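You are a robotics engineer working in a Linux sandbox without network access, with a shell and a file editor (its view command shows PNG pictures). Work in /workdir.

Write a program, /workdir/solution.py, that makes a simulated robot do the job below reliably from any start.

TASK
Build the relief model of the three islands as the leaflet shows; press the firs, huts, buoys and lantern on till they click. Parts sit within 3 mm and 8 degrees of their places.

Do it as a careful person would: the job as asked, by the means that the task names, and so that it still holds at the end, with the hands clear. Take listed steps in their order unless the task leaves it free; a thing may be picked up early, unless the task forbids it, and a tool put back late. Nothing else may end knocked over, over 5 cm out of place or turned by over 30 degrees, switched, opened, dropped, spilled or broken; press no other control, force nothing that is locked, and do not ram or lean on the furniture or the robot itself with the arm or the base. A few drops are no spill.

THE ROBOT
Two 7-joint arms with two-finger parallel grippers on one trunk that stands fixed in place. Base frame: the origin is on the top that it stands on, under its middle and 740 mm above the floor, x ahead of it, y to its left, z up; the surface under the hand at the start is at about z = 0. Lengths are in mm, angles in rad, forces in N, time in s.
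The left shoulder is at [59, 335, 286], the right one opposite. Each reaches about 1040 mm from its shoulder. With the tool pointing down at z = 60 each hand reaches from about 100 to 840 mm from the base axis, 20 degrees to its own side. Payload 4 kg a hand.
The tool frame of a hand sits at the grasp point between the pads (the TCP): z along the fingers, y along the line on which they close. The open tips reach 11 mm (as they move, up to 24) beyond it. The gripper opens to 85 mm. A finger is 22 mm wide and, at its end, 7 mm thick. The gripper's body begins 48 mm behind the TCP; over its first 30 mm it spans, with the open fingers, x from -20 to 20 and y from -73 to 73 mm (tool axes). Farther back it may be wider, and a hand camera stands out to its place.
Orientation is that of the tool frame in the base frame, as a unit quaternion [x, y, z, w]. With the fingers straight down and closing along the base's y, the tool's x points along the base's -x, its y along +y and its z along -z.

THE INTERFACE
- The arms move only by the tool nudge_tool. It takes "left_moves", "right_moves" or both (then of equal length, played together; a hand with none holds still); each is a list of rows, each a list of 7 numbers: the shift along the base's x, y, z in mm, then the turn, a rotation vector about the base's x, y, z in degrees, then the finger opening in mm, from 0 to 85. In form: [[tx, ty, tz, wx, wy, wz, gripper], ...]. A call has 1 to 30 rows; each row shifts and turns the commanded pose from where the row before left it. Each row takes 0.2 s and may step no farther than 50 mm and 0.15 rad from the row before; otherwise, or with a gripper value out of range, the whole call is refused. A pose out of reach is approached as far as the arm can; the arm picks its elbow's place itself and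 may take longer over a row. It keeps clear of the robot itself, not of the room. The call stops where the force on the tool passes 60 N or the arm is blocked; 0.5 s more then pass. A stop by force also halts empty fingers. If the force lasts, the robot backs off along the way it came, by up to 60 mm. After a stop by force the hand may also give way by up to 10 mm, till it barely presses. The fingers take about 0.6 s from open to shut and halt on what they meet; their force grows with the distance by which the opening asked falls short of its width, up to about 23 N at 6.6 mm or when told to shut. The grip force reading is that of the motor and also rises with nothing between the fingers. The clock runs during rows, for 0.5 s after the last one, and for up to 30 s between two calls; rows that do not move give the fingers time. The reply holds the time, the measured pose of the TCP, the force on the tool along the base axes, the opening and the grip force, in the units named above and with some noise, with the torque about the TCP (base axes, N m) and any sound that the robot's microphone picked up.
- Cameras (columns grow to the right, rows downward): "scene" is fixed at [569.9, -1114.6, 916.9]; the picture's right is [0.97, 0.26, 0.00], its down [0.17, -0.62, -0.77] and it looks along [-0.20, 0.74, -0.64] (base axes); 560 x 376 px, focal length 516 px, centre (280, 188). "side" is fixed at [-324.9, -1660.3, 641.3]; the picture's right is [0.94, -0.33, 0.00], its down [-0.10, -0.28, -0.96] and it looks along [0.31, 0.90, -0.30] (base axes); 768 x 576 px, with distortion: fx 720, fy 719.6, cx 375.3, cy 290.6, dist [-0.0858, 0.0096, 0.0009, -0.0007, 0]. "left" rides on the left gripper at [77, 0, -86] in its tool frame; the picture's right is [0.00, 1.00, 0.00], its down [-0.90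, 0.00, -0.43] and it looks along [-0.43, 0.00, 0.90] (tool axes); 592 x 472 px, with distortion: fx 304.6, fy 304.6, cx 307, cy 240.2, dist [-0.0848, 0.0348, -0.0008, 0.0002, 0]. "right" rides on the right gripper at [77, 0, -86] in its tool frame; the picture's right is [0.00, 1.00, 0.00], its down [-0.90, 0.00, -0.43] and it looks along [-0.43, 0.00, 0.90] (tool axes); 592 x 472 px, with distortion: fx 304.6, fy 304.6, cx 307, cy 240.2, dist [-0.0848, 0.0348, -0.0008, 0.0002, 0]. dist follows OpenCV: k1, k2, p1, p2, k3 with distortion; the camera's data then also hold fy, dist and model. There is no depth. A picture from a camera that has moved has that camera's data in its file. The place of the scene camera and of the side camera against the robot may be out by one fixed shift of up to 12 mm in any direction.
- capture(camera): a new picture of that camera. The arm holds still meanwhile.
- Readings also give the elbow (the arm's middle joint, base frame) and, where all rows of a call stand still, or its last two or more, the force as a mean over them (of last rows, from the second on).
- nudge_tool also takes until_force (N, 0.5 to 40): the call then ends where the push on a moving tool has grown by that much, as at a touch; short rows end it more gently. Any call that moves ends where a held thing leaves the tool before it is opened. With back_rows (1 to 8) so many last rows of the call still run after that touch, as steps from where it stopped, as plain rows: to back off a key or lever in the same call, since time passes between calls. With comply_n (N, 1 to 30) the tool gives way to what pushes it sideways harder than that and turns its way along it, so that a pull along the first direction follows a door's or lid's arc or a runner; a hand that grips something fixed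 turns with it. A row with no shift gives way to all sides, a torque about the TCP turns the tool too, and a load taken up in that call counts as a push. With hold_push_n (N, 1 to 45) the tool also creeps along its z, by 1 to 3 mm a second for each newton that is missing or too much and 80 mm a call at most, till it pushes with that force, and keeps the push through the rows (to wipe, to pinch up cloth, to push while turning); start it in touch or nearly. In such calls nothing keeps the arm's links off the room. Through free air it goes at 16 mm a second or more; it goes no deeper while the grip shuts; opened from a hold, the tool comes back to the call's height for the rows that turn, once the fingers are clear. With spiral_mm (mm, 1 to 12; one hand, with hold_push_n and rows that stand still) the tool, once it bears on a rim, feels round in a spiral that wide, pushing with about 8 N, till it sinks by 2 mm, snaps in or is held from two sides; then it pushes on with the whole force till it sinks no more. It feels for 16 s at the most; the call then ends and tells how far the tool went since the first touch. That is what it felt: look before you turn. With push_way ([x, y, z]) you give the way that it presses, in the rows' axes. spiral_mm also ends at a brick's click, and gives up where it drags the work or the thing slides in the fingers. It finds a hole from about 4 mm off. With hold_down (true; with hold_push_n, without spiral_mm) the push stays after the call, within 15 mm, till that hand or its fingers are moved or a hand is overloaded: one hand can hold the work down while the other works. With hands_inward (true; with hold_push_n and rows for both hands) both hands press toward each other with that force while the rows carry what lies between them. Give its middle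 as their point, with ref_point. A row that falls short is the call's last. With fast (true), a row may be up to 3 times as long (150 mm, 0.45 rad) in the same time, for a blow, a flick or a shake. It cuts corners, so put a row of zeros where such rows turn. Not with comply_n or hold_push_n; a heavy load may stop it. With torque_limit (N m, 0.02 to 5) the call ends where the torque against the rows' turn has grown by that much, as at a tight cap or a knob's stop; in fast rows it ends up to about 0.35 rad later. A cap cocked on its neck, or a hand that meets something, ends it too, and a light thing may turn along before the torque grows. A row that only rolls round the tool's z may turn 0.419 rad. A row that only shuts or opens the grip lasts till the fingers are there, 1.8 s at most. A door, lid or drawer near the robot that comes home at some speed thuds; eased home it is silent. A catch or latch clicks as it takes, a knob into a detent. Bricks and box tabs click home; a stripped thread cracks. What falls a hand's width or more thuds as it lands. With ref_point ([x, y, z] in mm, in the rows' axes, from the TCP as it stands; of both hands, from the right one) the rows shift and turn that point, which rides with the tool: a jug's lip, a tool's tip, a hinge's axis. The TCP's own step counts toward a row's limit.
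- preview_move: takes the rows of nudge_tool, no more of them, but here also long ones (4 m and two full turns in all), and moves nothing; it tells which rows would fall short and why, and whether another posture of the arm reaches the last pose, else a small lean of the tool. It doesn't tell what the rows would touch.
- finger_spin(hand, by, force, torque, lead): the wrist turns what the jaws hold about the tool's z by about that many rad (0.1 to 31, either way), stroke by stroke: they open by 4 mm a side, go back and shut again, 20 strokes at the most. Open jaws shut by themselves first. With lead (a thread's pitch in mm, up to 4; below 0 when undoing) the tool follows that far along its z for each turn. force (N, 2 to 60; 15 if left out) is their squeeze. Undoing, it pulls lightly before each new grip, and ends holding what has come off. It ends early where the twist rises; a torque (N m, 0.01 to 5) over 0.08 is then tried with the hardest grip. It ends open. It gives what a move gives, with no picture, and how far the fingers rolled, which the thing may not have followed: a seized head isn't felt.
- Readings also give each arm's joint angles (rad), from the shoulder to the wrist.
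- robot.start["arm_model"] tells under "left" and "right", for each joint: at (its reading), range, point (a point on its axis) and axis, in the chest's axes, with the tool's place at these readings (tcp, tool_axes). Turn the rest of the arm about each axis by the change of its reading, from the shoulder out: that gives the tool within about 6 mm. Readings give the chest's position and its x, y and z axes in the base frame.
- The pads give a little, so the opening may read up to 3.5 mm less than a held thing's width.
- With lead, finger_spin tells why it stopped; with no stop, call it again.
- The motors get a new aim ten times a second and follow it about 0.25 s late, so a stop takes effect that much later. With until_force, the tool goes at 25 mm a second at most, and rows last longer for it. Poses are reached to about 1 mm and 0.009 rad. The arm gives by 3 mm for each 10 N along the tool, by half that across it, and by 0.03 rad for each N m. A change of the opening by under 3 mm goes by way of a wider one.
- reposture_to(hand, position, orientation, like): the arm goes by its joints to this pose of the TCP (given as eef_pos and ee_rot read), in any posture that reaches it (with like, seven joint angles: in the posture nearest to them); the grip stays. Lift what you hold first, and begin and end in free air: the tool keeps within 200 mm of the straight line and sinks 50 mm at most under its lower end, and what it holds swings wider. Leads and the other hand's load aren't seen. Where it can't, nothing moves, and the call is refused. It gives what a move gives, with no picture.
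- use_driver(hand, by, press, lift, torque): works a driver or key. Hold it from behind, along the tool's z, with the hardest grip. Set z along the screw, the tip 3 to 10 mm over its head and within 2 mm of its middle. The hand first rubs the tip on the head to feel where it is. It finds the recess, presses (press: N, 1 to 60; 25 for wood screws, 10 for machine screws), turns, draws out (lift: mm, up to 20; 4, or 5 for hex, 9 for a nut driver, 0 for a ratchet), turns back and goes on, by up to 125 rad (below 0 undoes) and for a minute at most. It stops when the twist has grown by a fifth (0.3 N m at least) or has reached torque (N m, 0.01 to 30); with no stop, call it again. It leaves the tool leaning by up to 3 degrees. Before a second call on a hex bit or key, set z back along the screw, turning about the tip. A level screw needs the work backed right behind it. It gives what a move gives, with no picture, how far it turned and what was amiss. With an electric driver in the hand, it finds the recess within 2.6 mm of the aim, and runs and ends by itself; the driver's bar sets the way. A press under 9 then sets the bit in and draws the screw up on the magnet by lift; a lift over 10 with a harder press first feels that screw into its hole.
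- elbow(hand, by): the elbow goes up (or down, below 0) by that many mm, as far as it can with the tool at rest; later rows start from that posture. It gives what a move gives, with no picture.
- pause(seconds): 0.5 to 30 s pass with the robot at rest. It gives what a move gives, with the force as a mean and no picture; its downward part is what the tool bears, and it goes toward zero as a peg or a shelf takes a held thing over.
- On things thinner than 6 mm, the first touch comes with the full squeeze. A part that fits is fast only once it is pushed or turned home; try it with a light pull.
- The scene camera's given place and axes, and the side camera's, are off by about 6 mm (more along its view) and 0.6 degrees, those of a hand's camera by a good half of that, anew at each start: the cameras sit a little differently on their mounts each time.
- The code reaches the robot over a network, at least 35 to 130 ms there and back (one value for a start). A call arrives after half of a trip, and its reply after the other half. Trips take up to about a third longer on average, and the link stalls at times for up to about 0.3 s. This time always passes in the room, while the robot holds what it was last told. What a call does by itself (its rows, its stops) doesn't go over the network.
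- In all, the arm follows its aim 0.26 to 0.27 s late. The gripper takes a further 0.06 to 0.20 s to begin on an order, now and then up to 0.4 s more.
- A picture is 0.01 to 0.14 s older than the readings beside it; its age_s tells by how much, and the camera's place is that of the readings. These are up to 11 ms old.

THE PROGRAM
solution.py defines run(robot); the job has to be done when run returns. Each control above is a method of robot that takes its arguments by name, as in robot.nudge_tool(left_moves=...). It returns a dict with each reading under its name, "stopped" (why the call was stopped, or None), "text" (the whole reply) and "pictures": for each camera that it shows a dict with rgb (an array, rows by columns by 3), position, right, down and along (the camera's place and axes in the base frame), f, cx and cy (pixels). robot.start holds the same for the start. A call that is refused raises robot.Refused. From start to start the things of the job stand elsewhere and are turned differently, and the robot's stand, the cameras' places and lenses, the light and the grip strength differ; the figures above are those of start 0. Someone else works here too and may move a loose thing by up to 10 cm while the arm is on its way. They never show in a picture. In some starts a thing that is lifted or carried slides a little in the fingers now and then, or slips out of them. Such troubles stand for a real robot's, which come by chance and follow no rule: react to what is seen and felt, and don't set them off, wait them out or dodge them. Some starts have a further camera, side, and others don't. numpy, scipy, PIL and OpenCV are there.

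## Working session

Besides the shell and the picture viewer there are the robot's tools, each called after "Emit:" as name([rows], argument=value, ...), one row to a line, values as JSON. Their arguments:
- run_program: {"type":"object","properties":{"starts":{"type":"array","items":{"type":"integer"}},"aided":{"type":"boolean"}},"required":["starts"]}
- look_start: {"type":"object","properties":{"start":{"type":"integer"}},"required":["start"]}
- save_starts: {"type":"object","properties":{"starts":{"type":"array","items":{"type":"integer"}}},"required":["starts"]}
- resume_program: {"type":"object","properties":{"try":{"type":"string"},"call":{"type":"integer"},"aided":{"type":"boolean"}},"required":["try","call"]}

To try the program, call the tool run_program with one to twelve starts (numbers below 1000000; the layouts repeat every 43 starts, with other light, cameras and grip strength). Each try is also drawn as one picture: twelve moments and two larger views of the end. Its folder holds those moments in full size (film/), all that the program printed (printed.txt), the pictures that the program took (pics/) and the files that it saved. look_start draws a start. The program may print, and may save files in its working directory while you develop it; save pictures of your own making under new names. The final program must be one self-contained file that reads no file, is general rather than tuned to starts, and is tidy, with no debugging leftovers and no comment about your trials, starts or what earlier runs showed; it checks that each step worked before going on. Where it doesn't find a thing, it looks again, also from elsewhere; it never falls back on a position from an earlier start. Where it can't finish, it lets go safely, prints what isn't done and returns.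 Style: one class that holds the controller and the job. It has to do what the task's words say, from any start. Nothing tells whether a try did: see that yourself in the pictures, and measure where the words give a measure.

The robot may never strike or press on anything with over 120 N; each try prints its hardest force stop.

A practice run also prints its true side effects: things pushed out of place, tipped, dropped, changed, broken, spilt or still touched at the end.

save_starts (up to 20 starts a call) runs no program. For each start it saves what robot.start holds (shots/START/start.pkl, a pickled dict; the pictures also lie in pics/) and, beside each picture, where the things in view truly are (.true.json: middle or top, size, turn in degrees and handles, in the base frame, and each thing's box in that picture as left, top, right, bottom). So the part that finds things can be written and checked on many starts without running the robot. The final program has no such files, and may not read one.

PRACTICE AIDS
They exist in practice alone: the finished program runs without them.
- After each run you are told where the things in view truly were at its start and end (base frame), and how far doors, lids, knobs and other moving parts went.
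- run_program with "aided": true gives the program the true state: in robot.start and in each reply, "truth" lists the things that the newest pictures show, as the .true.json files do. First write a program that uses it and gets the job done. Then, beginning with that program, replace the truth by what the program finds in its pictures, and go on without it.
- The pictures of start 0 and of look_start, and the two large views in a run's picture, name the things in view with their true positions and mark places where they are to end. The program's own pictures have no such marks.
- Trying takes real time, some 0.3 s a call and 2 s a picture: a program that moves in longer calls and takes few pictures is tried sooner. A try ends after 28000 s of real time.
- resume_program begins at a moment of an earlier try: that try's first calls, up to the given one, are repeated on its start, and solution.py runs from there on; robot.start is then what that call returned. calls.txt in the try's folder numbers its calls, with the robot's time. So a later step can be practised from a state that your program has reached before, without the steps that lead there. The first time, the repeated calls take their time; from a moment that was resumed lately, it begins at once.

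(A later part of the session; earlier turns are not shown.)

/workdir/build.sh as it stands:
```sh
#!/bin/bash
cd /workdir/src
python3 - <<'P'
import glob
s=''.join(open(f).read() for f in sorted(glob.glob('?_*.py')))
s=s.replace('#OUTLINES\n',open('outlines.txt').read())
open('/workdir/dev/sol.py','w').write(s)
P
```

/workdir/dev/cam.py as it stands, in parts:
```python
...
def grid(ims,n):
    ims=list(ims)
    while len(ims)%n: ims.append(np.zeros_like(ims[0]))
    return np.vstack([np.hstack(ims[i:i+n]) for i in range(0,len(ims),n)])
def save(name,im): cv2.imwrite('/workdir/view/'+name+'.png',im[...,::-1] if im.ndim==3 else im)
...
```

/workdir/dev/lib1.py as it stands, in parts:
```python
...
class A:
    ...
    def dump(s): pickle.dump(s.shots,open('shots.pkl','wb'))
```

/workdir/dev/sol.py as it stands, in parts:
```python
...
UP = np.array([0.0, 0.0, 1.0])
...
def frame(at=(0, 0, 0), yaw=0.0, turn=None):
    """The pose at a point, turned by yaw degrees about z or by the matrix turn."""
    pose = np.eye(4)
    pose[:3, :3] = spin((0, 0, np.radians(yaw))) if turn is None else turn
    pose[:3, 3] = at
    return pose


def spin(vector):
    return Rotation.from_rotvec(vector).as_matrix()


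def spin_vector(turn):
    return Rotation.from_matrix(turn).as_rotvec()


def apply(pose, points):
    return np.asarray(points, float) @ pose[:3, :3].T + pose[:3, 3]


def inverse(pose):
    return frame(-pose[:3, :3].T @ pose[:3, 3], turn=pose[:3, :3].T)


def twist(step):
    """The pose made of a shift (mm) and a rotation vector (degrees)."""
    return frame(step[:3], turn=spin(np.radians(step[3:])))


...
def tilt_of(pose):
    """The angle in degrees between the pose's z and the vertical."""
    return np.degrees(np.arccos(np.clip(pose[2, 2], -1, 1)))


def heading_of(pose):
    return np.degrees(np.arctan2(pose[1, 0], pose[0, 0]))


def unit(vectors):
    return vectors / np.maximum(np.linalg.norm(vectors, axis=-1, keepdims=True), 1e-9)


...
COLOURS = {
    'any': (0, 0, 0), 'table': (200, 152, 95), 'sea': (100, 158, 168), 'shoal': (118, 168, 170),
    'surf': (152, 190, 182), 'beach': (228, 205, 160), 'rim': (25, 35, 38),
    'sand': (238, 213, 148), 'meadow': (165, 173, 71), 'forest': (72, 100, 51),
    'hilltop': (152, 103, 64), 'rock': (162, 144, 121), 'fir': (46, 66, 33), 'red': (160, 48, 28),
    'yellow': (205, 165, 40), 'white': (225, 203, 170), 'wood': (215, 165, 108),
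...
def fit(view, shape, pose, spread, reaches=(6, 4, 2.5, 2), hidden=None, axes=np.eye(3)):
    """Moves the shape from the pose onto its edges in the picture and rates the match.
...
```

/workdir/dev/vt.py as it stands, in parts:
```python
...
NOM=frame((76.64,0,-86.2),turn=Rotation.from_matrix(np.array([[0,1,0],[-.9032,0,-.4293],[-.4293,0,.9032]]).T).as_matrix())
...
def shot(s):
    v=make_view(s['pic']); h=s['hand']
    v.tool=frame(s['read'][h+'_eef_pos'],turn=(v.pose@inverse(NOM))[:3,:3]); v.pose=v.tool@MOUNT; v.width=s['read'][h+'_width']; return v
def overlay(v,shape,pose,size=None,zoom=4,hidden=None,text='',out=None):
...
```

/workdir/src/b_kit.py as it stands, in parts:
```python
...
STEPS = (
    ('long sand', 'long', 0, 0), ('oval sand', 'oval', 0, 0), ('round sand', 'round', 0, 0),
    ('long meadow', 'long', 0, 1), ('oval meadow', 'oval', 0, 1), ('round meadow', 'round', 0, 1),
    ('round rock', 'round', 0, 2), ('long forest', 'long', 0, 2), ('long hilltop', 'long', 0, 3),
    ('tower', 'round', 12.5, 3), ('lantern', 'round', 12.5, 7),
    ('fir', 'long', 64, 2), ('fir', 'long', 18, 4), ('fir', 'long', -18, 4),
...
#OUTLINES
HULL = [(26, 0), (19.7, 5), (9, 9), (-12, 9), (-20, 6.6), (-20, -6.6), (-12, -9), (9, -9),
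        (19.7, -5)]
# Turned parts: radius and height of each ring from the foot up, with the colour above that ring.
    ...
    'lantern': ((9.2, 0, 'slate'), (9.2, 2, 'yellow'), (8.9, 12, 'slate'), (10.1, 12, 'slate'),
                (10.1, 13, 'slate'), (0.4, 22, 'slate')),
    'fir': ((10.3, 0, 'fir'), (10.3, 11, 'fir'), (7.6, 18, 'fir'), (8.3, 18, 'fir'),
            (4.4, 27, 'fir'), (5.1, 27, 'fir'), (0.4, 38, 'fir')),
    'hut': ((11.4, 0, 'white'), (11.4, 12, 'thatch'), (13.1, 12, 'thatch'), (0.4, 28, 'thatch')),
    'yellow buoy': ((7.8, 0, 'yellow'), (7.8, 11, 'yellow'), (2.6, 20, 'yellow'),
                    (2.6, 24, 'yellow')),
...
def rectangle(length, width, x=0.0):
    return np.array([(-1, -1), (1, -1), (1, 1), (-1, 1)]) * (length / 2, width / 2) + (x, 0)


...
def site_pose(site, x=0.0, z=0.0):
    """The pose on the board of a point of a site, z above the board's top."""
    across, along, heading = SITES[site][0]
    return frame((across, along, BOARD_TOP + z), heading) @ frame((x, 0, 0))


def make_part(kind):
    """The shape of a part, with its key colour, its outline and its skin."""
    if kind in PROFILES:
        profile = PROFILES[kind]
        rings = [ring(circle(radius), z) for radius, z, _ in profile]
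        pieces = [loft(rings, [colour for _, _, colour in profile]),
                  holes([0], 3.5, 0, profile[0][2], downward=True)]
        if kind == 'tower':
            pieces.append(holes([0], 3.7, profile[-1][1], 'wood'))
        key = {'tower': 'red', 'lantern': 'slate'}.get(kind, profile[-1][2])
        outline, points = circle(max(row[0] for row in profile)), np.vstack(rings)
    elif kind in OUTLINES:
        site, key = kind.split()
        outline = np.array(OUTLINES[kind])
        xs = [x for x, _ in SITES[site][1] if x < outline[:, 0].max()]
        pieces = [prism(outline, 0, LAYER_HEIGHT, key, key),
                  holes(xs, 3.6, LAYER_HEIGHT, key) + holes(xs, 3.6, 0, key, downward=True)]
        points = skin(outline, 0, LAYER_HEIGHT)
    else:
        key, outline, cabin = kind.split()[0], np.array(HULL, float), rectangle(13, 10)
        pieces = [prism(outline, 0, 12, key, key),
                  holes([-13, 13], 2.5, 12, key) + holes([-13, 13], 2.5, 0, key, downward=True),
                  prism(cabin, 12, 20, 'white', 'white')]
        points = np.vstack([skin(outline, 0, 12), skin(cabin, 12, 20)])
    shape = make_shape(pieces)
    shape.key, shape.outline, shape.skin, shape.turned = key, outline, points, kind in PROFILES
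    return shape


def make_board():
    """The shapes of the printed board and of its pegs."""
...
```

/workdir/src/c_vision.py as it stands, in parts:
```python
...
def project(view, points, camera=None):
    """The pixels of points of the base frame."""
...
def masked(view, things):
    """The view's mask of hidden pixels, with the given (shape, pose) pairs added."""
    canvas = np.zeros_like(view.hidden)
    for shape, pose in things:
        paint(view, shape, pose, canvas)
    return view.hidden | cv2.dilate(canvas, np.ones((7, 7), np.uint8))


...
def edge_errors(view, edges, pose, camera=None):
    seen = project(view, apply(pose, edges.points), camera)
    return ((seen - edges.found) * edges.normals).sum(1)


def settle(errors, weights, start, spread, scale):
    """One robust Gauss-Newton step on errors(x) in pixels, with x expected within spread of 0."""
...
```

View /workdir/view/a.png

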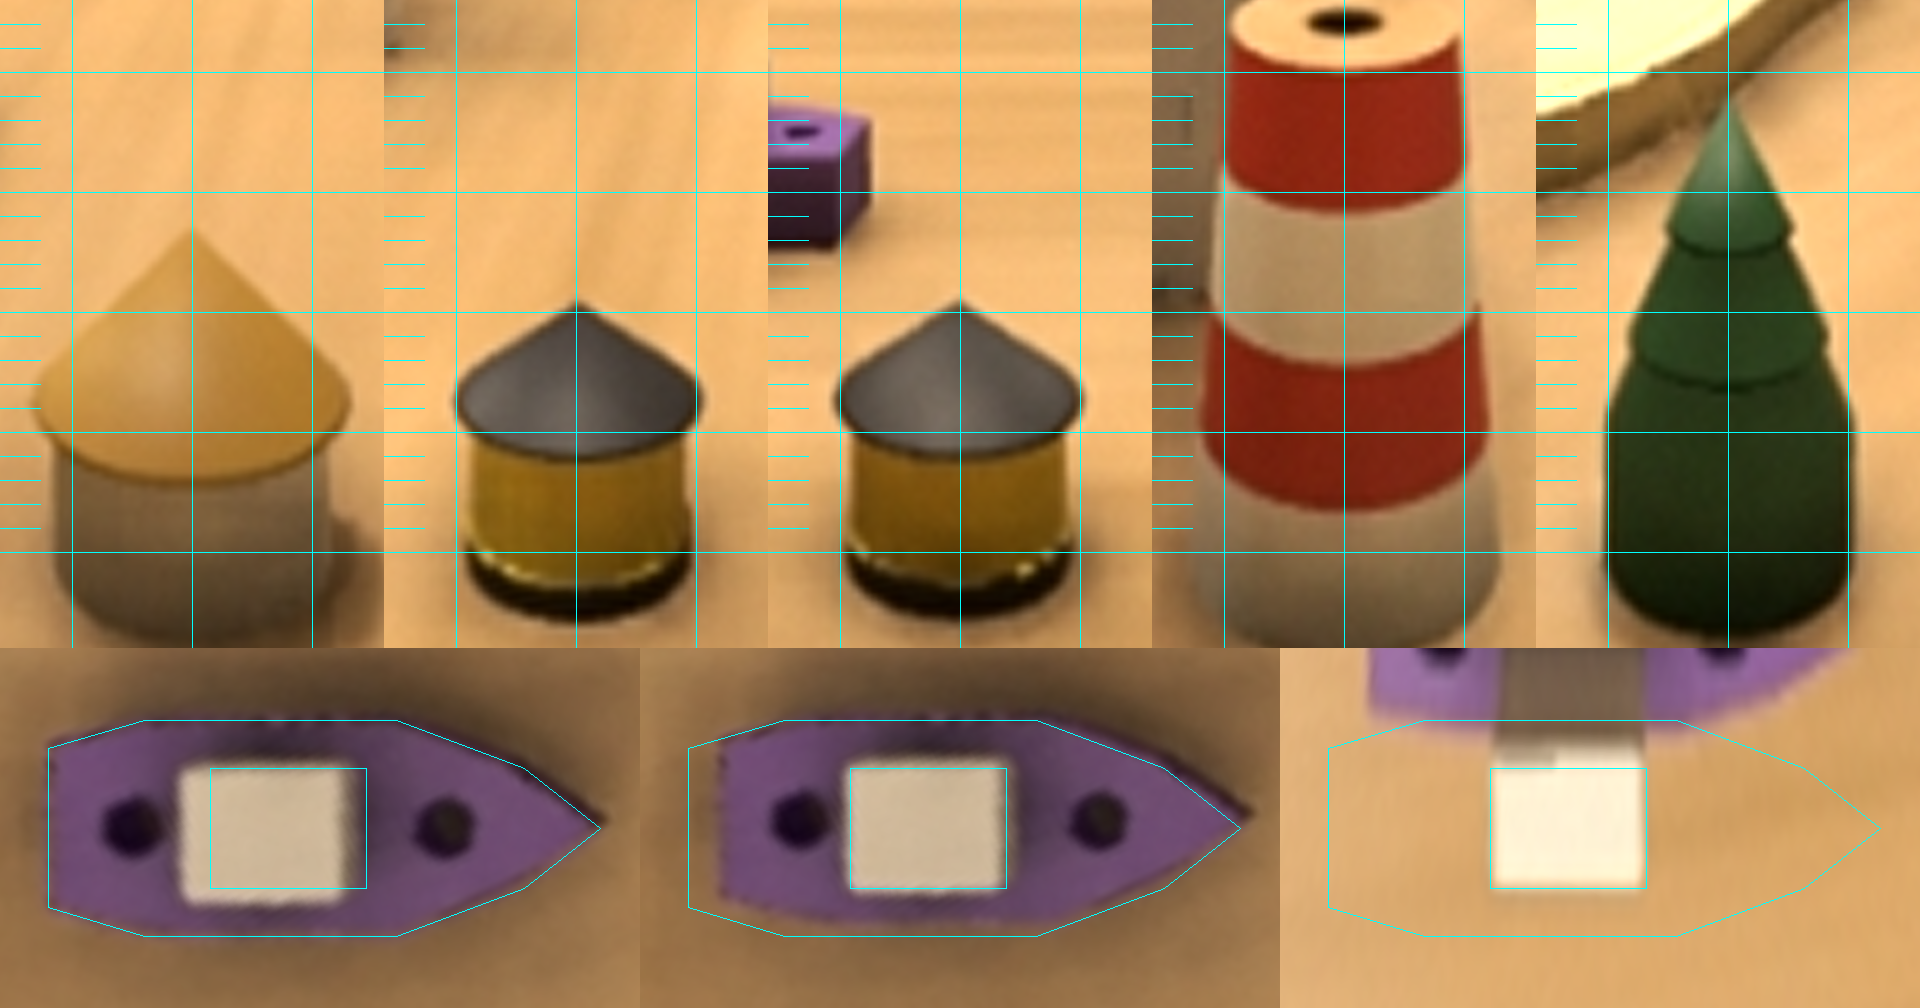

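```bash
cd /workdir/src; python3 - <<'E'
s=open('b_kit.py').read()
s=s.replace("""    'hut': ((11.4, 0, 'white'), (11.4, 12, 'thatch'), (13.1, 12, 'thatch'), (0.4, 28, 'thatch')),
""","""    'hut': ((11.5, 0, 'white'), (11.5, 12, 'thatch'), (13, 12, 'thatch'), (13, 13, 'thatch'),
            (0.4, 26.6, 'thatch')),
""").replace("(10.1, 13, 'slate'), (0.4, 22, 'slate')","(10.1, 13, 'slate'), (0.4, 20.7, 'slate')").replace("(0.4, 38, 'fir')","(0.4, 37.4, 'fir')")
s=s.replace("""HULL = [(26, 0), (19.7, 5), (9, 9), (-12, 9), (-20, 6.6), (-20, -6.6), (-12, -9), (9, -9),
        (19.7, -5)]""","""HULL = [(26, 0), (19.7, 4.8), (9, 9), (-9, 8.8), (-20, 7.2), (-20, -7.2), (-9, -8.8), (9, -9),
        (19.7, -4.8)]""").replace("rectangle(13, 10)","rectangle(13, 11)")
open('b_kit.py','w').write(s)
E
cat > e_arm.py <<'E'

# ---------------------------------------------------------------- arm and gripper

PAD_HALF = 11.0
DOWNWARD = np.diag([-1.0, 1.0, -1.0])
CAMERA_IN_TOOL = frame((76.64, 0, -86.2), turn=spin((0, -0.4437, 0)) @ spin((0, 0, np.pi / 2)))


def finger_tip(width):
    """How far the finger tips reach beyond the TCP at this opening."""
    return np.sqrt(57.15 ** 2 - (width / 2 - 5.4) ** 2) - 32.6


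def slab(low, high, profile):
    return np.array([(x, y, z) for x in (low, high) for y, z in profile], float)


def gripper_solids(width):
    """The corners of convex solids that make up the half of the hand with y above 0."""
    half, tip = width / 2, finger_tip(width)
    swing = 0.588 - np.arcsin((half - 5.4) / 57.15)
    knuckle_y, knuckle_z = 30.6 + 31.8 * np.cos(swing), -83.1 + 31.8 * np.sin(swing)
    return [
        slab(-PAD_HALF, PAD_HALF, [(half, tip), (half + 7, tip), (half + 15, tip - 30),
                                   (half + 22, tip - 42), (half, tip - 42)]),
        slab(-19, 19, [(half + 2, tip - 39), (half + 12, tip - 39), (half + 30, tip - 46),
                       (knuckle_y + 7, knuckle_z + 2), (knuckle_y + 4, knuckle_z - 9), (8, -80)]),
        slab(-20, 20, [(0, -50), (30, -50), (45, -90), (0, -90)]),
        slab(-55, 40, [(0, -78), (25, -78), (42, -95), (42, -300), (0, -300)]),
        slab(40, 99, [(0, -77), (17, -77), (17, -125), (0, -125)]),
        slab(20, 77, [(0, -128), (48, -128), (48, -165), (0, -165)]),
    ]


def bounding_planes(solids):
    planes = [np.unique(ConvexHull(corners).equations.round(4), axis=0) for corners in solids]
    count = max(map(len, planes))
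    return np.array([np.resize(rows, (count, 4)) for rows in planes], np.float32)


def gap_to(planes, pose, points):
    """The least distance from the points to solids at the pose that are mirrored in y."""
    if not len(points):
        return np.inf
    local = np.ones((4, len(points)), np.float32)
    local[:3] = apply(inverse(pose), points).T
    local[1] = np.abs(local[1])
    return float((planes @ local).max(1).min())


def make_arm(model, chest):
    axes = unit(np.array(model['axis'], float))
    cross = np.array([np.cross(np.eye(3), axis) for axis in axes])
    turn = Rotation.from_matrix(np.array(model['tool_axes']).T).as_matrix()
    return Record(zero=np.array(model['at']), limits=np.array(model['range']), axes=axes,
                  cross=cross, points=np.array(model['point']) + chest,
                  tool=frame(np.array(model['tcp']) + chest, turn=turn))


def forward(arm, joints):
    """For rows of joint angles: the tool's pose, and a point and the axis of each joint."""
    turns = np.atleast_2d(joints) - arm.zero
    pose = np.tile(np.eye(4), (len(turns), 1, 1))
    points, axes = [], []
    for point, axis, cross, angle in zip(arm.points, arm.axes, arm.cross, turns.T):
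        points.append(pose[:, :3, :3] @ point + pose[:, :3, 3])
        axes.append(pose[:, :3, :3] @ axis)
        link = np.tile(np.eye(4), (len(turns), 1, 1))
        link[:, :3, :3] += (np.sin(angle)[:, None, None] * cross
                            + (1 - np.cos(angle))[:, None, None] * (cross @ cross))
        link[:, :3, 3] = point - link[:, :3, :3] @ point
        pose = pose @ link
    return pose @ arm.tool, np.stack(points, 1), np.stack(axes, 1)


def solve_joints(arm, poses, start=None):
    """Joint angles, elbow up, for each of the tool poses, and whether they reach it."""
    poses = np.array(poses)
    joints = planar_guess(arm, poses) if start is None else np.tile(start, (len(poses), 1))
    low, high = (arm.limits + np.outer([0.1, 0.1, 0.1, 0.06, 0.1, 0.12, 0.2], [1, -1])).T
    low[3] = 0.25
    ease = np.array([1, 1, 0.6, 1, 0.8, 1, 1])
    for _ in range(25):
        joints = np.clip(joints, low, high)
        reached, points, axes = forward(arm, joints)
        error = np.c_[(poses[:, :3, 3] - reached[:, :3, 3]) / 300,
                      spin_vector(poses[:, :3, :3] @ reached[:, :3, :3].transpose(0, 2, 1))]
        solved = np.abs(error).max(1) < 1e-3
        if solved.all():
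            break
        slope = np.concatenate([np.cross(axes, reached[:, None, :3, 3] - points) / 300, axes], 2)
        slope *= ease[:, None]
        normal = slope.transpose(0, 2, 1) @ slope + 1e-3 * np.eye(6)
        step = (slope @ np.linalg.solve(normal, error[..., None]))[..., 0] * ease
        joints = joints + step / np.maximum(np.abs(step).max(1, keepdims=True) / 0.4, 1)
    return joints, solved


def planar_guess(arm, poses):
    """Joint angles that keep the arm in the upright plane through its wrist."""
    upper, fore, hand = np.linalg.norm(np.diff([*arm.points[1::2], arm.tool[:3, 3]], axis=0), axis=1)
    wrist = poses[:, :3, 3] - hand * poses[:, :3, 2] - (*arm.points[0, :2], arm.points[1, 2])
    span, out = np.linalg.norm(wrist, axis=1), np.hypot(wrist[:, 0], wrist[:, 1])
    joints = np.zeros((len(poses), 7))
    joints[:, 0] = np.arctan2(wrist[:, 1], wrist[:, 0]) * np.sign(arm.axes[0, 2])
    joints[:, 3] = np.arccos(np.clip((span ** 2 - upper ** 2 - fore ** 2) / (2 * upper * fore), -1, 1))
    joints[:, 1] = np.arctan2(out, wrist[:, 2]) - np.arctan2(fore * np.sin(joints[:, 3]),
                                                             upper + fore * np.cos(joints[:, 3]))
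    lean = np.arctan2((poses[:, :2, 2] * wrist[:, :2]).sum(1) / out, poses[:, 2, 2])
    joints[:, 5] = lean % (2 * np.pi) - joints[:, 1] - joints[:, 3]
    reached, _, axes = forward(arm, joints)
    have, want = reached[:, :3, 0], poses[:, :3, 0]
    joints[:, 6] = np.arctan2((np.cross(have, want) * axes[:, 6]).sum(1), (have * want).sum(1))
    return joints


def arm_balls(arm, joints):
    """Centres along the arm's links, from its foot to its wrist; each stands for a ball."""
    tool, points, _ = forward(arm, joints)
    foot = points[:, 0] * (1, 1, 0)
    shoulder = foot + points[:, 1] * UP
    flange = tool[:, :3, 3] - 110 * tool[:, :3, 2]
    links = ((foot, shoulder, 8), (shoulder, points[:, 3], 9), (points[:, 3], points[:, 5], 7),
             (points[:, 5], flange, 5))
    return np.concatenate([np.linspace(a, b, count + 1, axis=1)[:, 1:] for a, b, count in links], 1)


def hide_fingers(view, tool, width):
    for corners in gripper_solids(width)[:3]:
        for side in (1, -1):
            pixels = project(view, apply(tool, corners * (1, side, 1)))
            cv2.fillConvexPoly(view.hidden, cv2.convexHull(pixels.round().astype(np.int32)), 1)

E
../build.sh; cat > /tmp/a.py <<'E'
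import sys; sys.path.insert(0,'/workdir/dev')
from vt import *
print(NOM-CAMERA_IN_TOOL)
SH={k:make_part(k) for k in dict.fromkeys(s[0] for s in STEPS)}; B,P=make_board()
S=pickle.load(open('/workdir/runs/008_start0/shots.pkl','rb'))
S6=pickle.load(open('/workdir/runs/006_start0/shots.pkl','rb'))
ims=[]
for s in (S6[0],S[4],S[22],S6[8]):
    v=shot(s); hide_fingers(v,v.tool,v.width); im=np.clip(v.image*1.8,0,255).astype(np.uint8)
    c,_=cv2.findContours(v.hidden,cv2.RETR_LIST,cv2.CHAIN_APPROX_NONE); cv2.drawContours(im,c,-1,(0,255,0),1); ims.append(cv2.resize(im[230:],None,fx=1.5,fy=1.5))
g=grid(ims,2)
T={'ovasan':('oval sand',456,53,-84),'ovamea':('oval meadow',446,-487,-140),'rbuoy':('red buoy',198.7,-553.6,0),'hut':('hut',519.8,-373,0)}
ims=[]; placed=[]; bp=frame((295,-132,0),-91)
for i,s in enumerate(S):
    st,n=s['tag'].split(); k,x,y,a=T[n]; sh=SH[k]; v=shot(s); hide_fingers(v,v.tool,v.width)
    if st=='hover': p=frame((x,y,0),a)@frame(-sh.middle*[1,1,0])
    if st in('hover','down','grip'):
        r=fit(v,sh,p,(5,5,.01,.01,.01,.01 if sh.turned else 5)); p=r.pose; G=inverse(v.tool)@p
        print(i,s['tag'],p[:3,3],'%.1f'%heading_of(p),'%.2f %.2f %.2f'%(r.score,r.close,r.fill),'G',G[:3,3])
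    elif st!='done':
        r=fit(v,sh,v.tool@G,(2,.5,3,1,5,.01 if sh.turned else 2),axes=v.tool[:3,:3]); H=inverse(v.tool)@r.pose
        print(i,s['tag'],'in hand',H[:3,3]-G[:3,3],np.degrees(spin_vector(H[:3,:3]@G[:3,:3].T)),'%.2f %.2f %.2f'%(r.score,r.close,r.fill),end=' ')
    if st in('grip','lift','over40','stuck'): ims.append(overlay(v,sh,r.pose,text=s['tag'],out=296))
    if st in('over40','over5','stuck','seat','done','touch'):
        t=time.time(); rb=fit(v,B,bp,(3,3,.01,.01,.01,2),hidden=masked(v,[(P,bp)]+[(a,bp@b) for a,b in placed]+[(sh,r.pose)]*(st!='done')))
        print('board',rb.pose[:2,3],'%.2f'%heading_of(rb.pose),'%.2f %.2f %.2f'%(rb.score,rb.close,rb.fill),len(rb.edges.points),'%.2f'%(time.time()-t),end=' ')
        dest=site_pose(*{'ovasan':('oval',0,0),'ovamea':('oval',0,11),'rbuoy':('red buoy',0,0),'hut':('oval',-20,22)}[n])
        if st=='done':
            placed.append((sh,dest)); r=fit(v,sh,rb.pose@dest,(2,2,.5,.5,.5,.01 if sh.turned else 2)); print(r.score,end=' ')
        E=inverse(rb.pose@dest)@r.pose; print('rel',E[:3,3],'%.1f'%heading_of(E),end='')
    print()
save('a',np.vstack([g,grid(ims,6)]))
E
python3 /tmp/a.py | grep .
```

```text
[[-0.  0. -0.  0.]
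 [ 0. -0.  0.  0.]
 [-0. -0. -0.  0.]
 [ 0.  0.  0.  0.]]
0 hover ovasan [455.63  52.21   0.  ] -84.1 0.94 0.94 1.00 G [  0.27   0.27 100.2 ]
1 down ovasan [455.7  51.7  -0. ] -84.1 0.88 0.88 1.00 G [ 0.5   0.42 23.1 ]
2 grip ovasan [456.87  52.24   0.  ] -83.0 0.84 0.84 1.00 G [ 0.28  0.37 24.  ]
3 lift ovasan in hand [-0.05 -0.04  0.06] [ 0.32 -0.33 -0.15] 0.82 0.82 1.00 
4 over40 ovasan in hand [ 0.19 -0.05 -0.37] [0.3  0.14 0.03] 0.88 0.88 1.00 board [ 295.54 -132.52] -91.21 0.70 0.76 0.92 295 0.03 rel [ 0.71 -0.85 70.38] 1.3
5 over5 ovasan in hand [ 0.11 -0.05 -0.26] [ 0.23 -0.05 -0.02] 0.90 0.90 1.00 board [ 295.82 -132.59] -91.23 0.68 0.74 0.92 229 0.03 rel [ 0.34 -1.32 34.66] 1.3
6 stuck ovasan in hand [0.46 0.2  2.07] [-0.18  0.69 -0.13] 0.48 0.48 1.00 board [ 294.99 -132.95] -90.95 0.67 0.73 0.92 195 0.03 rel [ 0.01 -0.55 21.24] 0.9
7 seat ovasan in hand [ 0.41  0.06 -1.25] [ 0.63 -0.77 -0.91] 0.85 0.85 1.00 board [ 294.84 -132.71] -90.85 0.64 0.69 0.94 156 0.03 rel [ 0.02 -0.07 -0.03] 0.5
board [ 295.01 -132.31] -91.00 0.64 0.70 0.92 492 0.04 0.9089766046284657 rel [ 0.35 -0.15 -0.05] 0.6
9 hover ovamea [ 445.51 -486.78    0.  ] -139.4 0.93 0.93 1.00 G [ 0.32  0.42 99.9 ]
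10 down ovamea [ 445.1  -487.09    0.  ] -139.4 0.86 0.86 0.99 G [ 0.06  0.04 24.  ]
11 grip ovamea [ 445.34 -486.99    0.  ] -139.8 0.82 0.83 0.99 G [-0.21  0.48 24.5 ]
12 lift ovamea in hand [ 0.27 -0.09 -0.48] [ 0.38 -0.09  0.04] 0.89 0.90 0.99 
13 over40 ovamea in hand [ 0.29 -0.04 -0.51] [ 0.49 -0.04 -0.08] 0.85 0.86 0.99 board [ 294.99 -132.59] -90.97 0.70 0.75 0.93 300 0.03 rel [-2.6   1.36 60.91] 0.1
14 over5 ovamea in hand [ 0.29 -0.07 -0.51] [ 0.35 -0.02 -0.07] 0.89 0.90 0.99 board [ 294.96 -133.06] -91.10 0.65 0.70 0.93 241 0.03 rel [-2.17  1.41 25.31] 0.2
15 stuck ovamea in hand [ 0.28 -0.09 -0.43] [ 0.19  0.17 -0.08] 0.84 0.85 0.99 board [ 294.97 -132.77] -91.03 0.68 0.73 0.94 227 0.03 rel [-3.04  1.89 20.83] 0.1
16 seat ovamea in hand [ 0.57 -0.07 -1.12] [ 0.1  -0.18  0.3 ] 0.80 0.82 0.99 board [ 294.85 -132.87] -90.90 0.64 0.69 0.93 184 0.03 rel [ 0.16 -0.4   0.53] -0.2
board [ 295.16 -132.47] -90.99 0.74 0.80 0.92 369 0.03 0.8715502480709819 rel [ 0.4  -0.81  0.57] 0.1
18 hover rbuoy [ 198.91 -553.23    0.  ] 0.0 0.82 0.88 0.94 G [ -0.91   1.04 100.2 ]
19 down rbuoy [ 198.46 -552.9     0.  ] 0.0 0.66 0.69 0.95 G [-2.39  1.47 25.9 ]
20 grip rbuoy [ 199.74 -552.04    0.  ] 0.0 0.70 0.74 0.94 G [-2.45  0.06 25.8 ]
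21 lift rbuoy in hand [ 2.3  -0.01 -2.68] [ 0.16 -0.27 -0.  ] 0.75 0.85 0.88 
22 over40 rbuoy in hand [ 2.34 -0.   -2.81] [ 0.13 -0.47 -0.  ] 0.74 0.81 0.92 board [ 293.48 -132.42] -91.37 0.57 0.64 0.89 449 0.04 rel [-0.09  2.17 52.11] 151.7
23 over5 rbuoy in hand [ 2.27  0.   -2.42] [ 0.16  0.15 -0.  ] 0.68 0.76 0.89 board [ 293.41 -133.3 ] -91.46 0.45 0.55 0.83 319 0.04 rel [-1.3   1.41 17.42] 151.8
24 touch rbuoy in hand [ 2.13  0.   -2.25] [ 0.06  0.14 -0.  ] 0.68 0.76 0.91 board [ 293.73 -133.37] -91.20 0.43 0.52 0.83 284 0.03 rel [-1.92  1.21  8.35] 151.5
25 seat rbuoy in hand [ 3.23  0.03 -2.27] [ 0.02  2.9  -0.  ] 0.61 0.67 0.92 board [ 294.1 -133.7] -91.23 0.47 0.57 0.82 258 0.04 rel [-0.98  1.44  1.09] 151.1
board [ 294.01 -133.19] -91.19 0.67 0.74 0.90 522 0.07 0.6517692306264619 rel [-0.14  0.12  0.1 ] 0.0
27 hover hut [ 519.54 -373.05    0.  ] -0.0 0.72 0.73 0.99 G [-1.24 -0.11 99.9 ]
28 down hut [ 519.16 -373.35    0.  ] -0.0 0.77 0.77 1.00 G [ 0.83 -0.16 25.2 ]
29 grip hut [ 519.4  -373.24    0.  ] -0.0 0.80 0.81 0.99 G [ 0.7  -0.01 25.7 ]
30 lift hut in hand [ 0.44 -0.03 -0.39] [-0.06  0.68  0.  ] 0.90 0.94 0.96 
31 over40 hut in hand [ 0.53 -0.02 -0.58] [-0.05  0.8   0.  ] 0.92 0.95 0.96 board [ 294.5  -133.24] -91.16 0.68 0.72 0.94 358 0.05 rel [-1.76  0.79 49.88] 178.9
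32 over5 hut in hand [ 0.72 -0.02 -0.74] [-0.    0.96  0.  ] 0.95 0.96 0.99 board [ 294.21 -133.  ] -91.28 0.65 0.69 0.95 249 0.03 rel [ 0.43  1.32 15.14] 179.0
33 touch hut in hand [ 0.74  0.03 -1.29] [-0.12 -0.18 -0.  ] 0.95 0.97 0.98 board [ 294.15 -132.96] -91.27 0.63 0.66 0.95 232 0.03 rel [-0.47  1.86  7.99] 179.0
34 seat hut in hand [ 0.42  0.02 -2.65] [-0.07  0.23  0.  ] 0.93 0.96 0.97 board [ 294.1  -133.18] -91.30 0.59 0.62 0.95 215 0.03 rel [-0.29  0.79  1.25] 178.9
board [ 294.61 -133.34] -91.29 0.71 0.77 0.92 435 0.04 0.9278762162365584 rel [ 0.01 -0.83  0.13] 0.0
```

View /workdir/view/a.png

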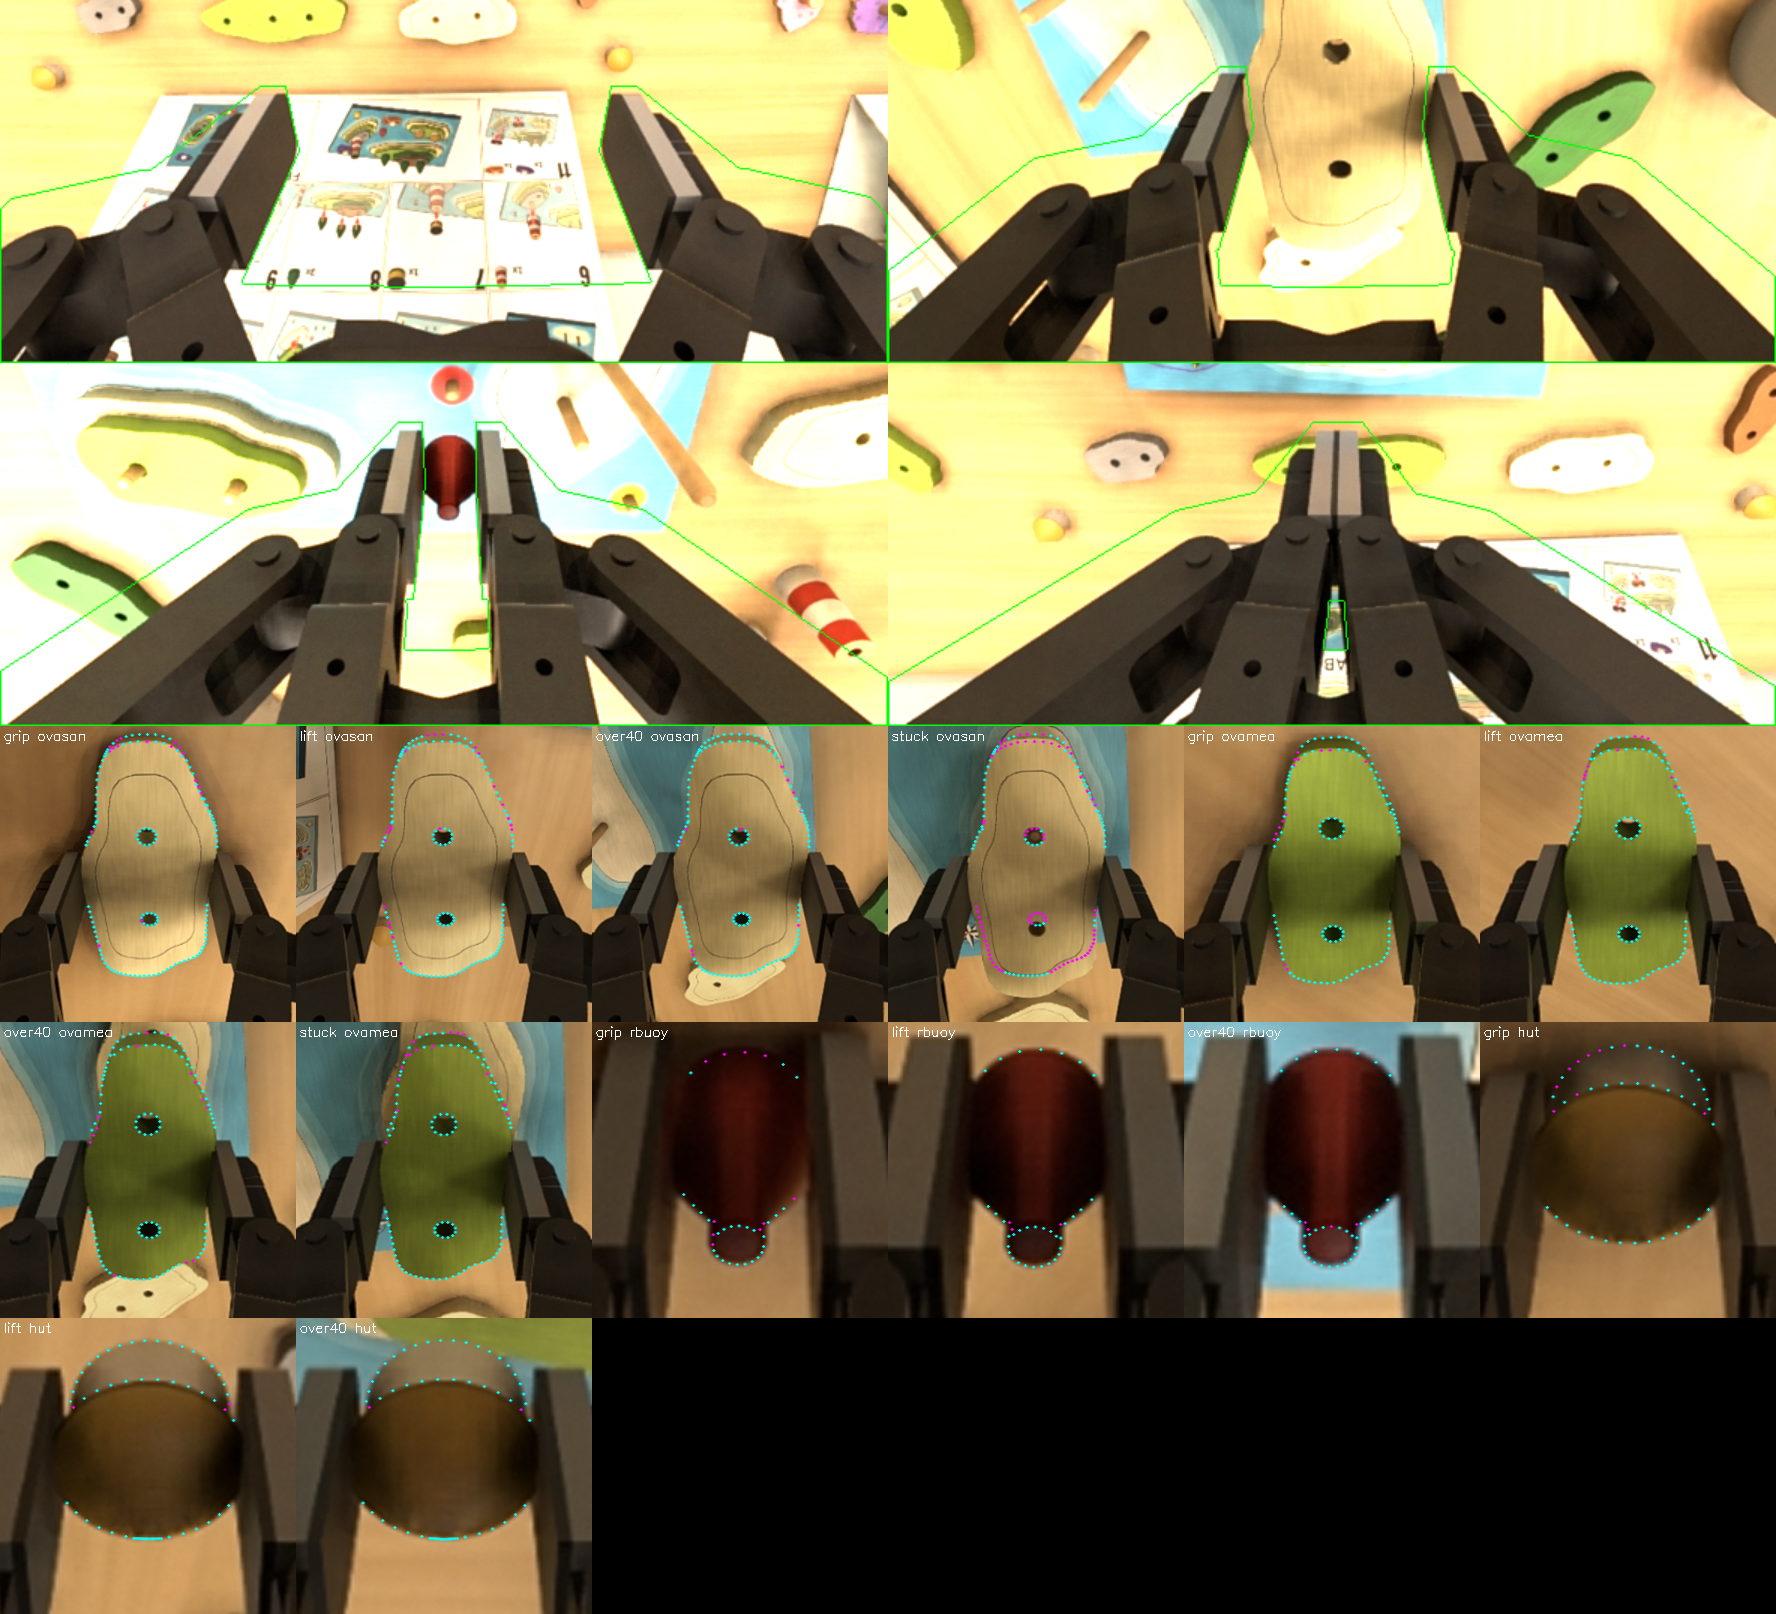

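```bash
cd /workdir/src; cat >> c_vision.py <<'E'

def solve_mount(sightings, board, mount):
    """Fits the board's pose and the camera's pose on the tool to (view, edges) pairs.

    Returns both poses and the median error, in pixels, of the worst view.
    """
    def poses(x):
        return board @ frame((x[0], x[1], 0), x[2]), mount @ twist(x[3:])

    def errors(x):
        pose, camera = poses(x)
        return [edge_errors(view, edges, pose, view.tool @ camera) for view, edges in sightings]

    weights = np.concatenate([edges.weights for _, edges in sightings])
    x, spread = np.zeros(9), np.array([20, 20, 5, 3, 3, 3, 0.5, 0.5, 0.5])
    for scale in (10, 4, 1.5, 0.7, 0.7):
        x = settle(lambda x: np.concatenate(errors(x)), weights, x, spread, scale)
    return (*poses(x), max(np.median(np.abs(error)) for error in errors(x)))

E
../build.sh; cat > /tmp/a.py <<'E'
import sys; sys.path.insert(0,'/workdir/dev')
from vt import *
import vt
vt.MOUNT=CAMERA_IN_TOOL
B,P=make_board()
S5=[dict(pic=p,read=l,hand='right') for p,r,l in pickle.load(open('/workdir/runs/005_start0/shots.pkl','rb'))]
S=pickle.load(open('/workdir/runs/008_start0/shots.pkl','rb'))
bp=frame((295,-132,0),-91); si=[]
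for s in S5:
    v=shot(s); hide_fingers(v,v.tool,v.width)
    r=fit(v,B,bp,(5,5,4,.6,.6,2),(10,6,4,2.5,2),hidden=masked(v,[(P,bp)])); si.append((v,r.edges)); print(v.tool[:3,3],'%.0f %.0f'%(heading_of(v.tool),180-tilt_of(v.tool)),'%.2f %.2f %.2f'%(r.score,r.close,r.fill))
b,m,e=solve_mount(si,bp,CAMERA_IN_TOOL); D=inverse(CAMERA_IN_TOOL)@m; print(b[:3,3],heading_of(b),D[:3,3],spin_vector(D[:3,:3])*1e3,e)
rng=np.random.default_rng(0)
for k in range(6):
    j=rng.choice(15,4,replace=False); b2,m2,e=solve_mount([si[i] for i in j],bp,CAMERA_IN_TOOL); print(j,b2[:2,3],apply(m2@inverse(m),[0,0,25])-[0,0,25],e)
pickle.dump(m,open('/workdir/dev/mount0.pkl','wb'))
import collections
acc=collections.defaultdict(list)
for v,e in si:
    v.pose=v.tool@m; er=edge_errors(v,e,b); mm=np.linalg.norm(apply(b,e.points)-v.pose[:3,3],axis=1)/304
    for i,o,x,w,p in zip(e.inner,e.outer,er*mm,e.weights,e.points): acc[list(COLOURS)[i],list(COLOURS)[o]].append((x,w))
for k,a in acc.items(): a=np.array(a); print(k,len(a),'bias %.2f mad %.2f w %.2f'%(np.median(a[:,0]),np.median(abs(a[:,0]-np.median(a[:,0]))),a[:,1].mean()))
v,e=si[0]; print({list(COLOURS)[j-1]:np.median(v.image[cv2.erode((e.drawn==j).astype(np.uint8),None)>0],0).round().tolist() for j in np.unique(e.drawn) if j>1 and cv2.erode((e.drawn==j).astype(np.uint8),None).any()})
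vt.MOUNT=m; ims=[overlay(v,B,b,hidden=masked(v,[(P,b)]),out=900)]
for i in (4,5,13,14,22,23,31,32):
    v=shot(S[i]); hide_fingers(v,v.tool,v.width); r=fit(v,B,bp,(3,3,.01,.01,.01,2),hidden=masked(v,[(P,bp)])); print(i,r.pose[:2,3],heading_of(r.pose))
    if i==22: ims.append(overlay(v,B,r.pose,hidden=masked(v,[(P,b)]),out=900,size=300))
save('a',np.hstack(ims))
E
python3 /tmp/a.py | grep .
```

```text
[ 345.9 -130.4  253.1] -180 10 0.77 0.88 0.88
[ 253.5 -132.7  222.7] -180 15 0.76 0.83 0.92
[ 406.5 -133.2  162.2] -180 30 0.66 0.80 0.83
[331.1 -93.6 222.7] -135 10 0.76 0.86 0.89
[ 273.6 -155.6  207.1] -135 15 0.80 0.85 0.94
[294.8 -79.7 223.8] -90 10 0.75 0.85 0.88
[ 292.3 -164.5  207.2] -90 15 0.77 0.85 0.91
[256.  -95.1 223.4] -45 10 0.79 0.85 0.92
[258.9 -99.3 222. ] -45 8 0.78 0.85 0.92
[237.3  22.6 170.7] -86 51 0.81 0.86 0.95
[260.9 -76.4 206.8] -158 21 0.78 0.85 0.92
[ 285.6 -110.6  240.4] 153 30 0.74 0.86 0.86
[211.1 -68.2 223.7] 152 6 0.78 0.83 0.94
[ 239.8 -138.8  242. ] 93 30 0.75 0.86 0.88
[238.6 -55.4 228.1] 92 6 0.80 0.87 0.92
[ 295.52 -132.55    0.  ] -91.16950332244849 [ 2.64  0.33 -2.95] [ 3.2   5.89 -0.19] 0.38136220093226597
[ 4  7 10  8] [ 295.59 -132.59] [ 0.24 -0.07 -0.1 ] 0.3342207559347897
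[ 0 11  2  9] [ 295.49 -132.37] [0.11 0.09 0.11] 0.3568951164379225
[ 9 11 14  8] [ 295.6 -132.5] [0.42 0.24 0.27] 0.3787592777444697
[0 9 8 5] [ 295.58 -132.37] [ 0.34 -0.16 -0.06] 0.37689894305993954
[12  2 11  9] [ 295.51 -132.47] [ 0.18 -0.14  0.16] 0.3350701237977979
[4 6 7 1] [ 295.46 -132.58] [ 0.1  -0.01 -0.11] 0.35855051844572433
('sea', 'any') 2539 bias 0.14 mad 0.13 w 1.00
('surf', 'shoal') 3385 bias -0.62 mad 0.22 w 1.00
('beach', 'surf') 3034 bias 0.21 mad 0.27 w 1.00
('yellow', 'sea') 122 bias 0.22 mad 0.27 w 1.00
('red', 'sea') 150 bias 0.29 mad 0.15 w 0.99
('sea', 'rim') 142 bias -0.18 mad 0.34 w 0.68
('rim', 'any') 158 bias 0.50 mad 0.16 w 0.69
{'sea': [118.0, 164.0, 174.0], 'surf': [181.0, 206.0, 199.0], 'beach': [234.0, 212.0, 169.0], 'red': [181.0, 76.0, 59.0], 'yellow': [201.0, 167.0, 63.0]}
4 [ 295.89 -132.36] -91.17527153712588
5 [ 296.01 -132.28] -91.41132741235162
13 [ 295.35 -132.34] -90.9073472104242
14 [ 295.13 -132.75] -91.07884094771292
22 [ 293.38 -132.61] -91.35493462303718
23 [ 293.34 -133.11] -91.43541239786143
31 [ 294.25 -133.05] -91.22680299239236
32 [ 293.88 -132.79] -91.25007070879506
```

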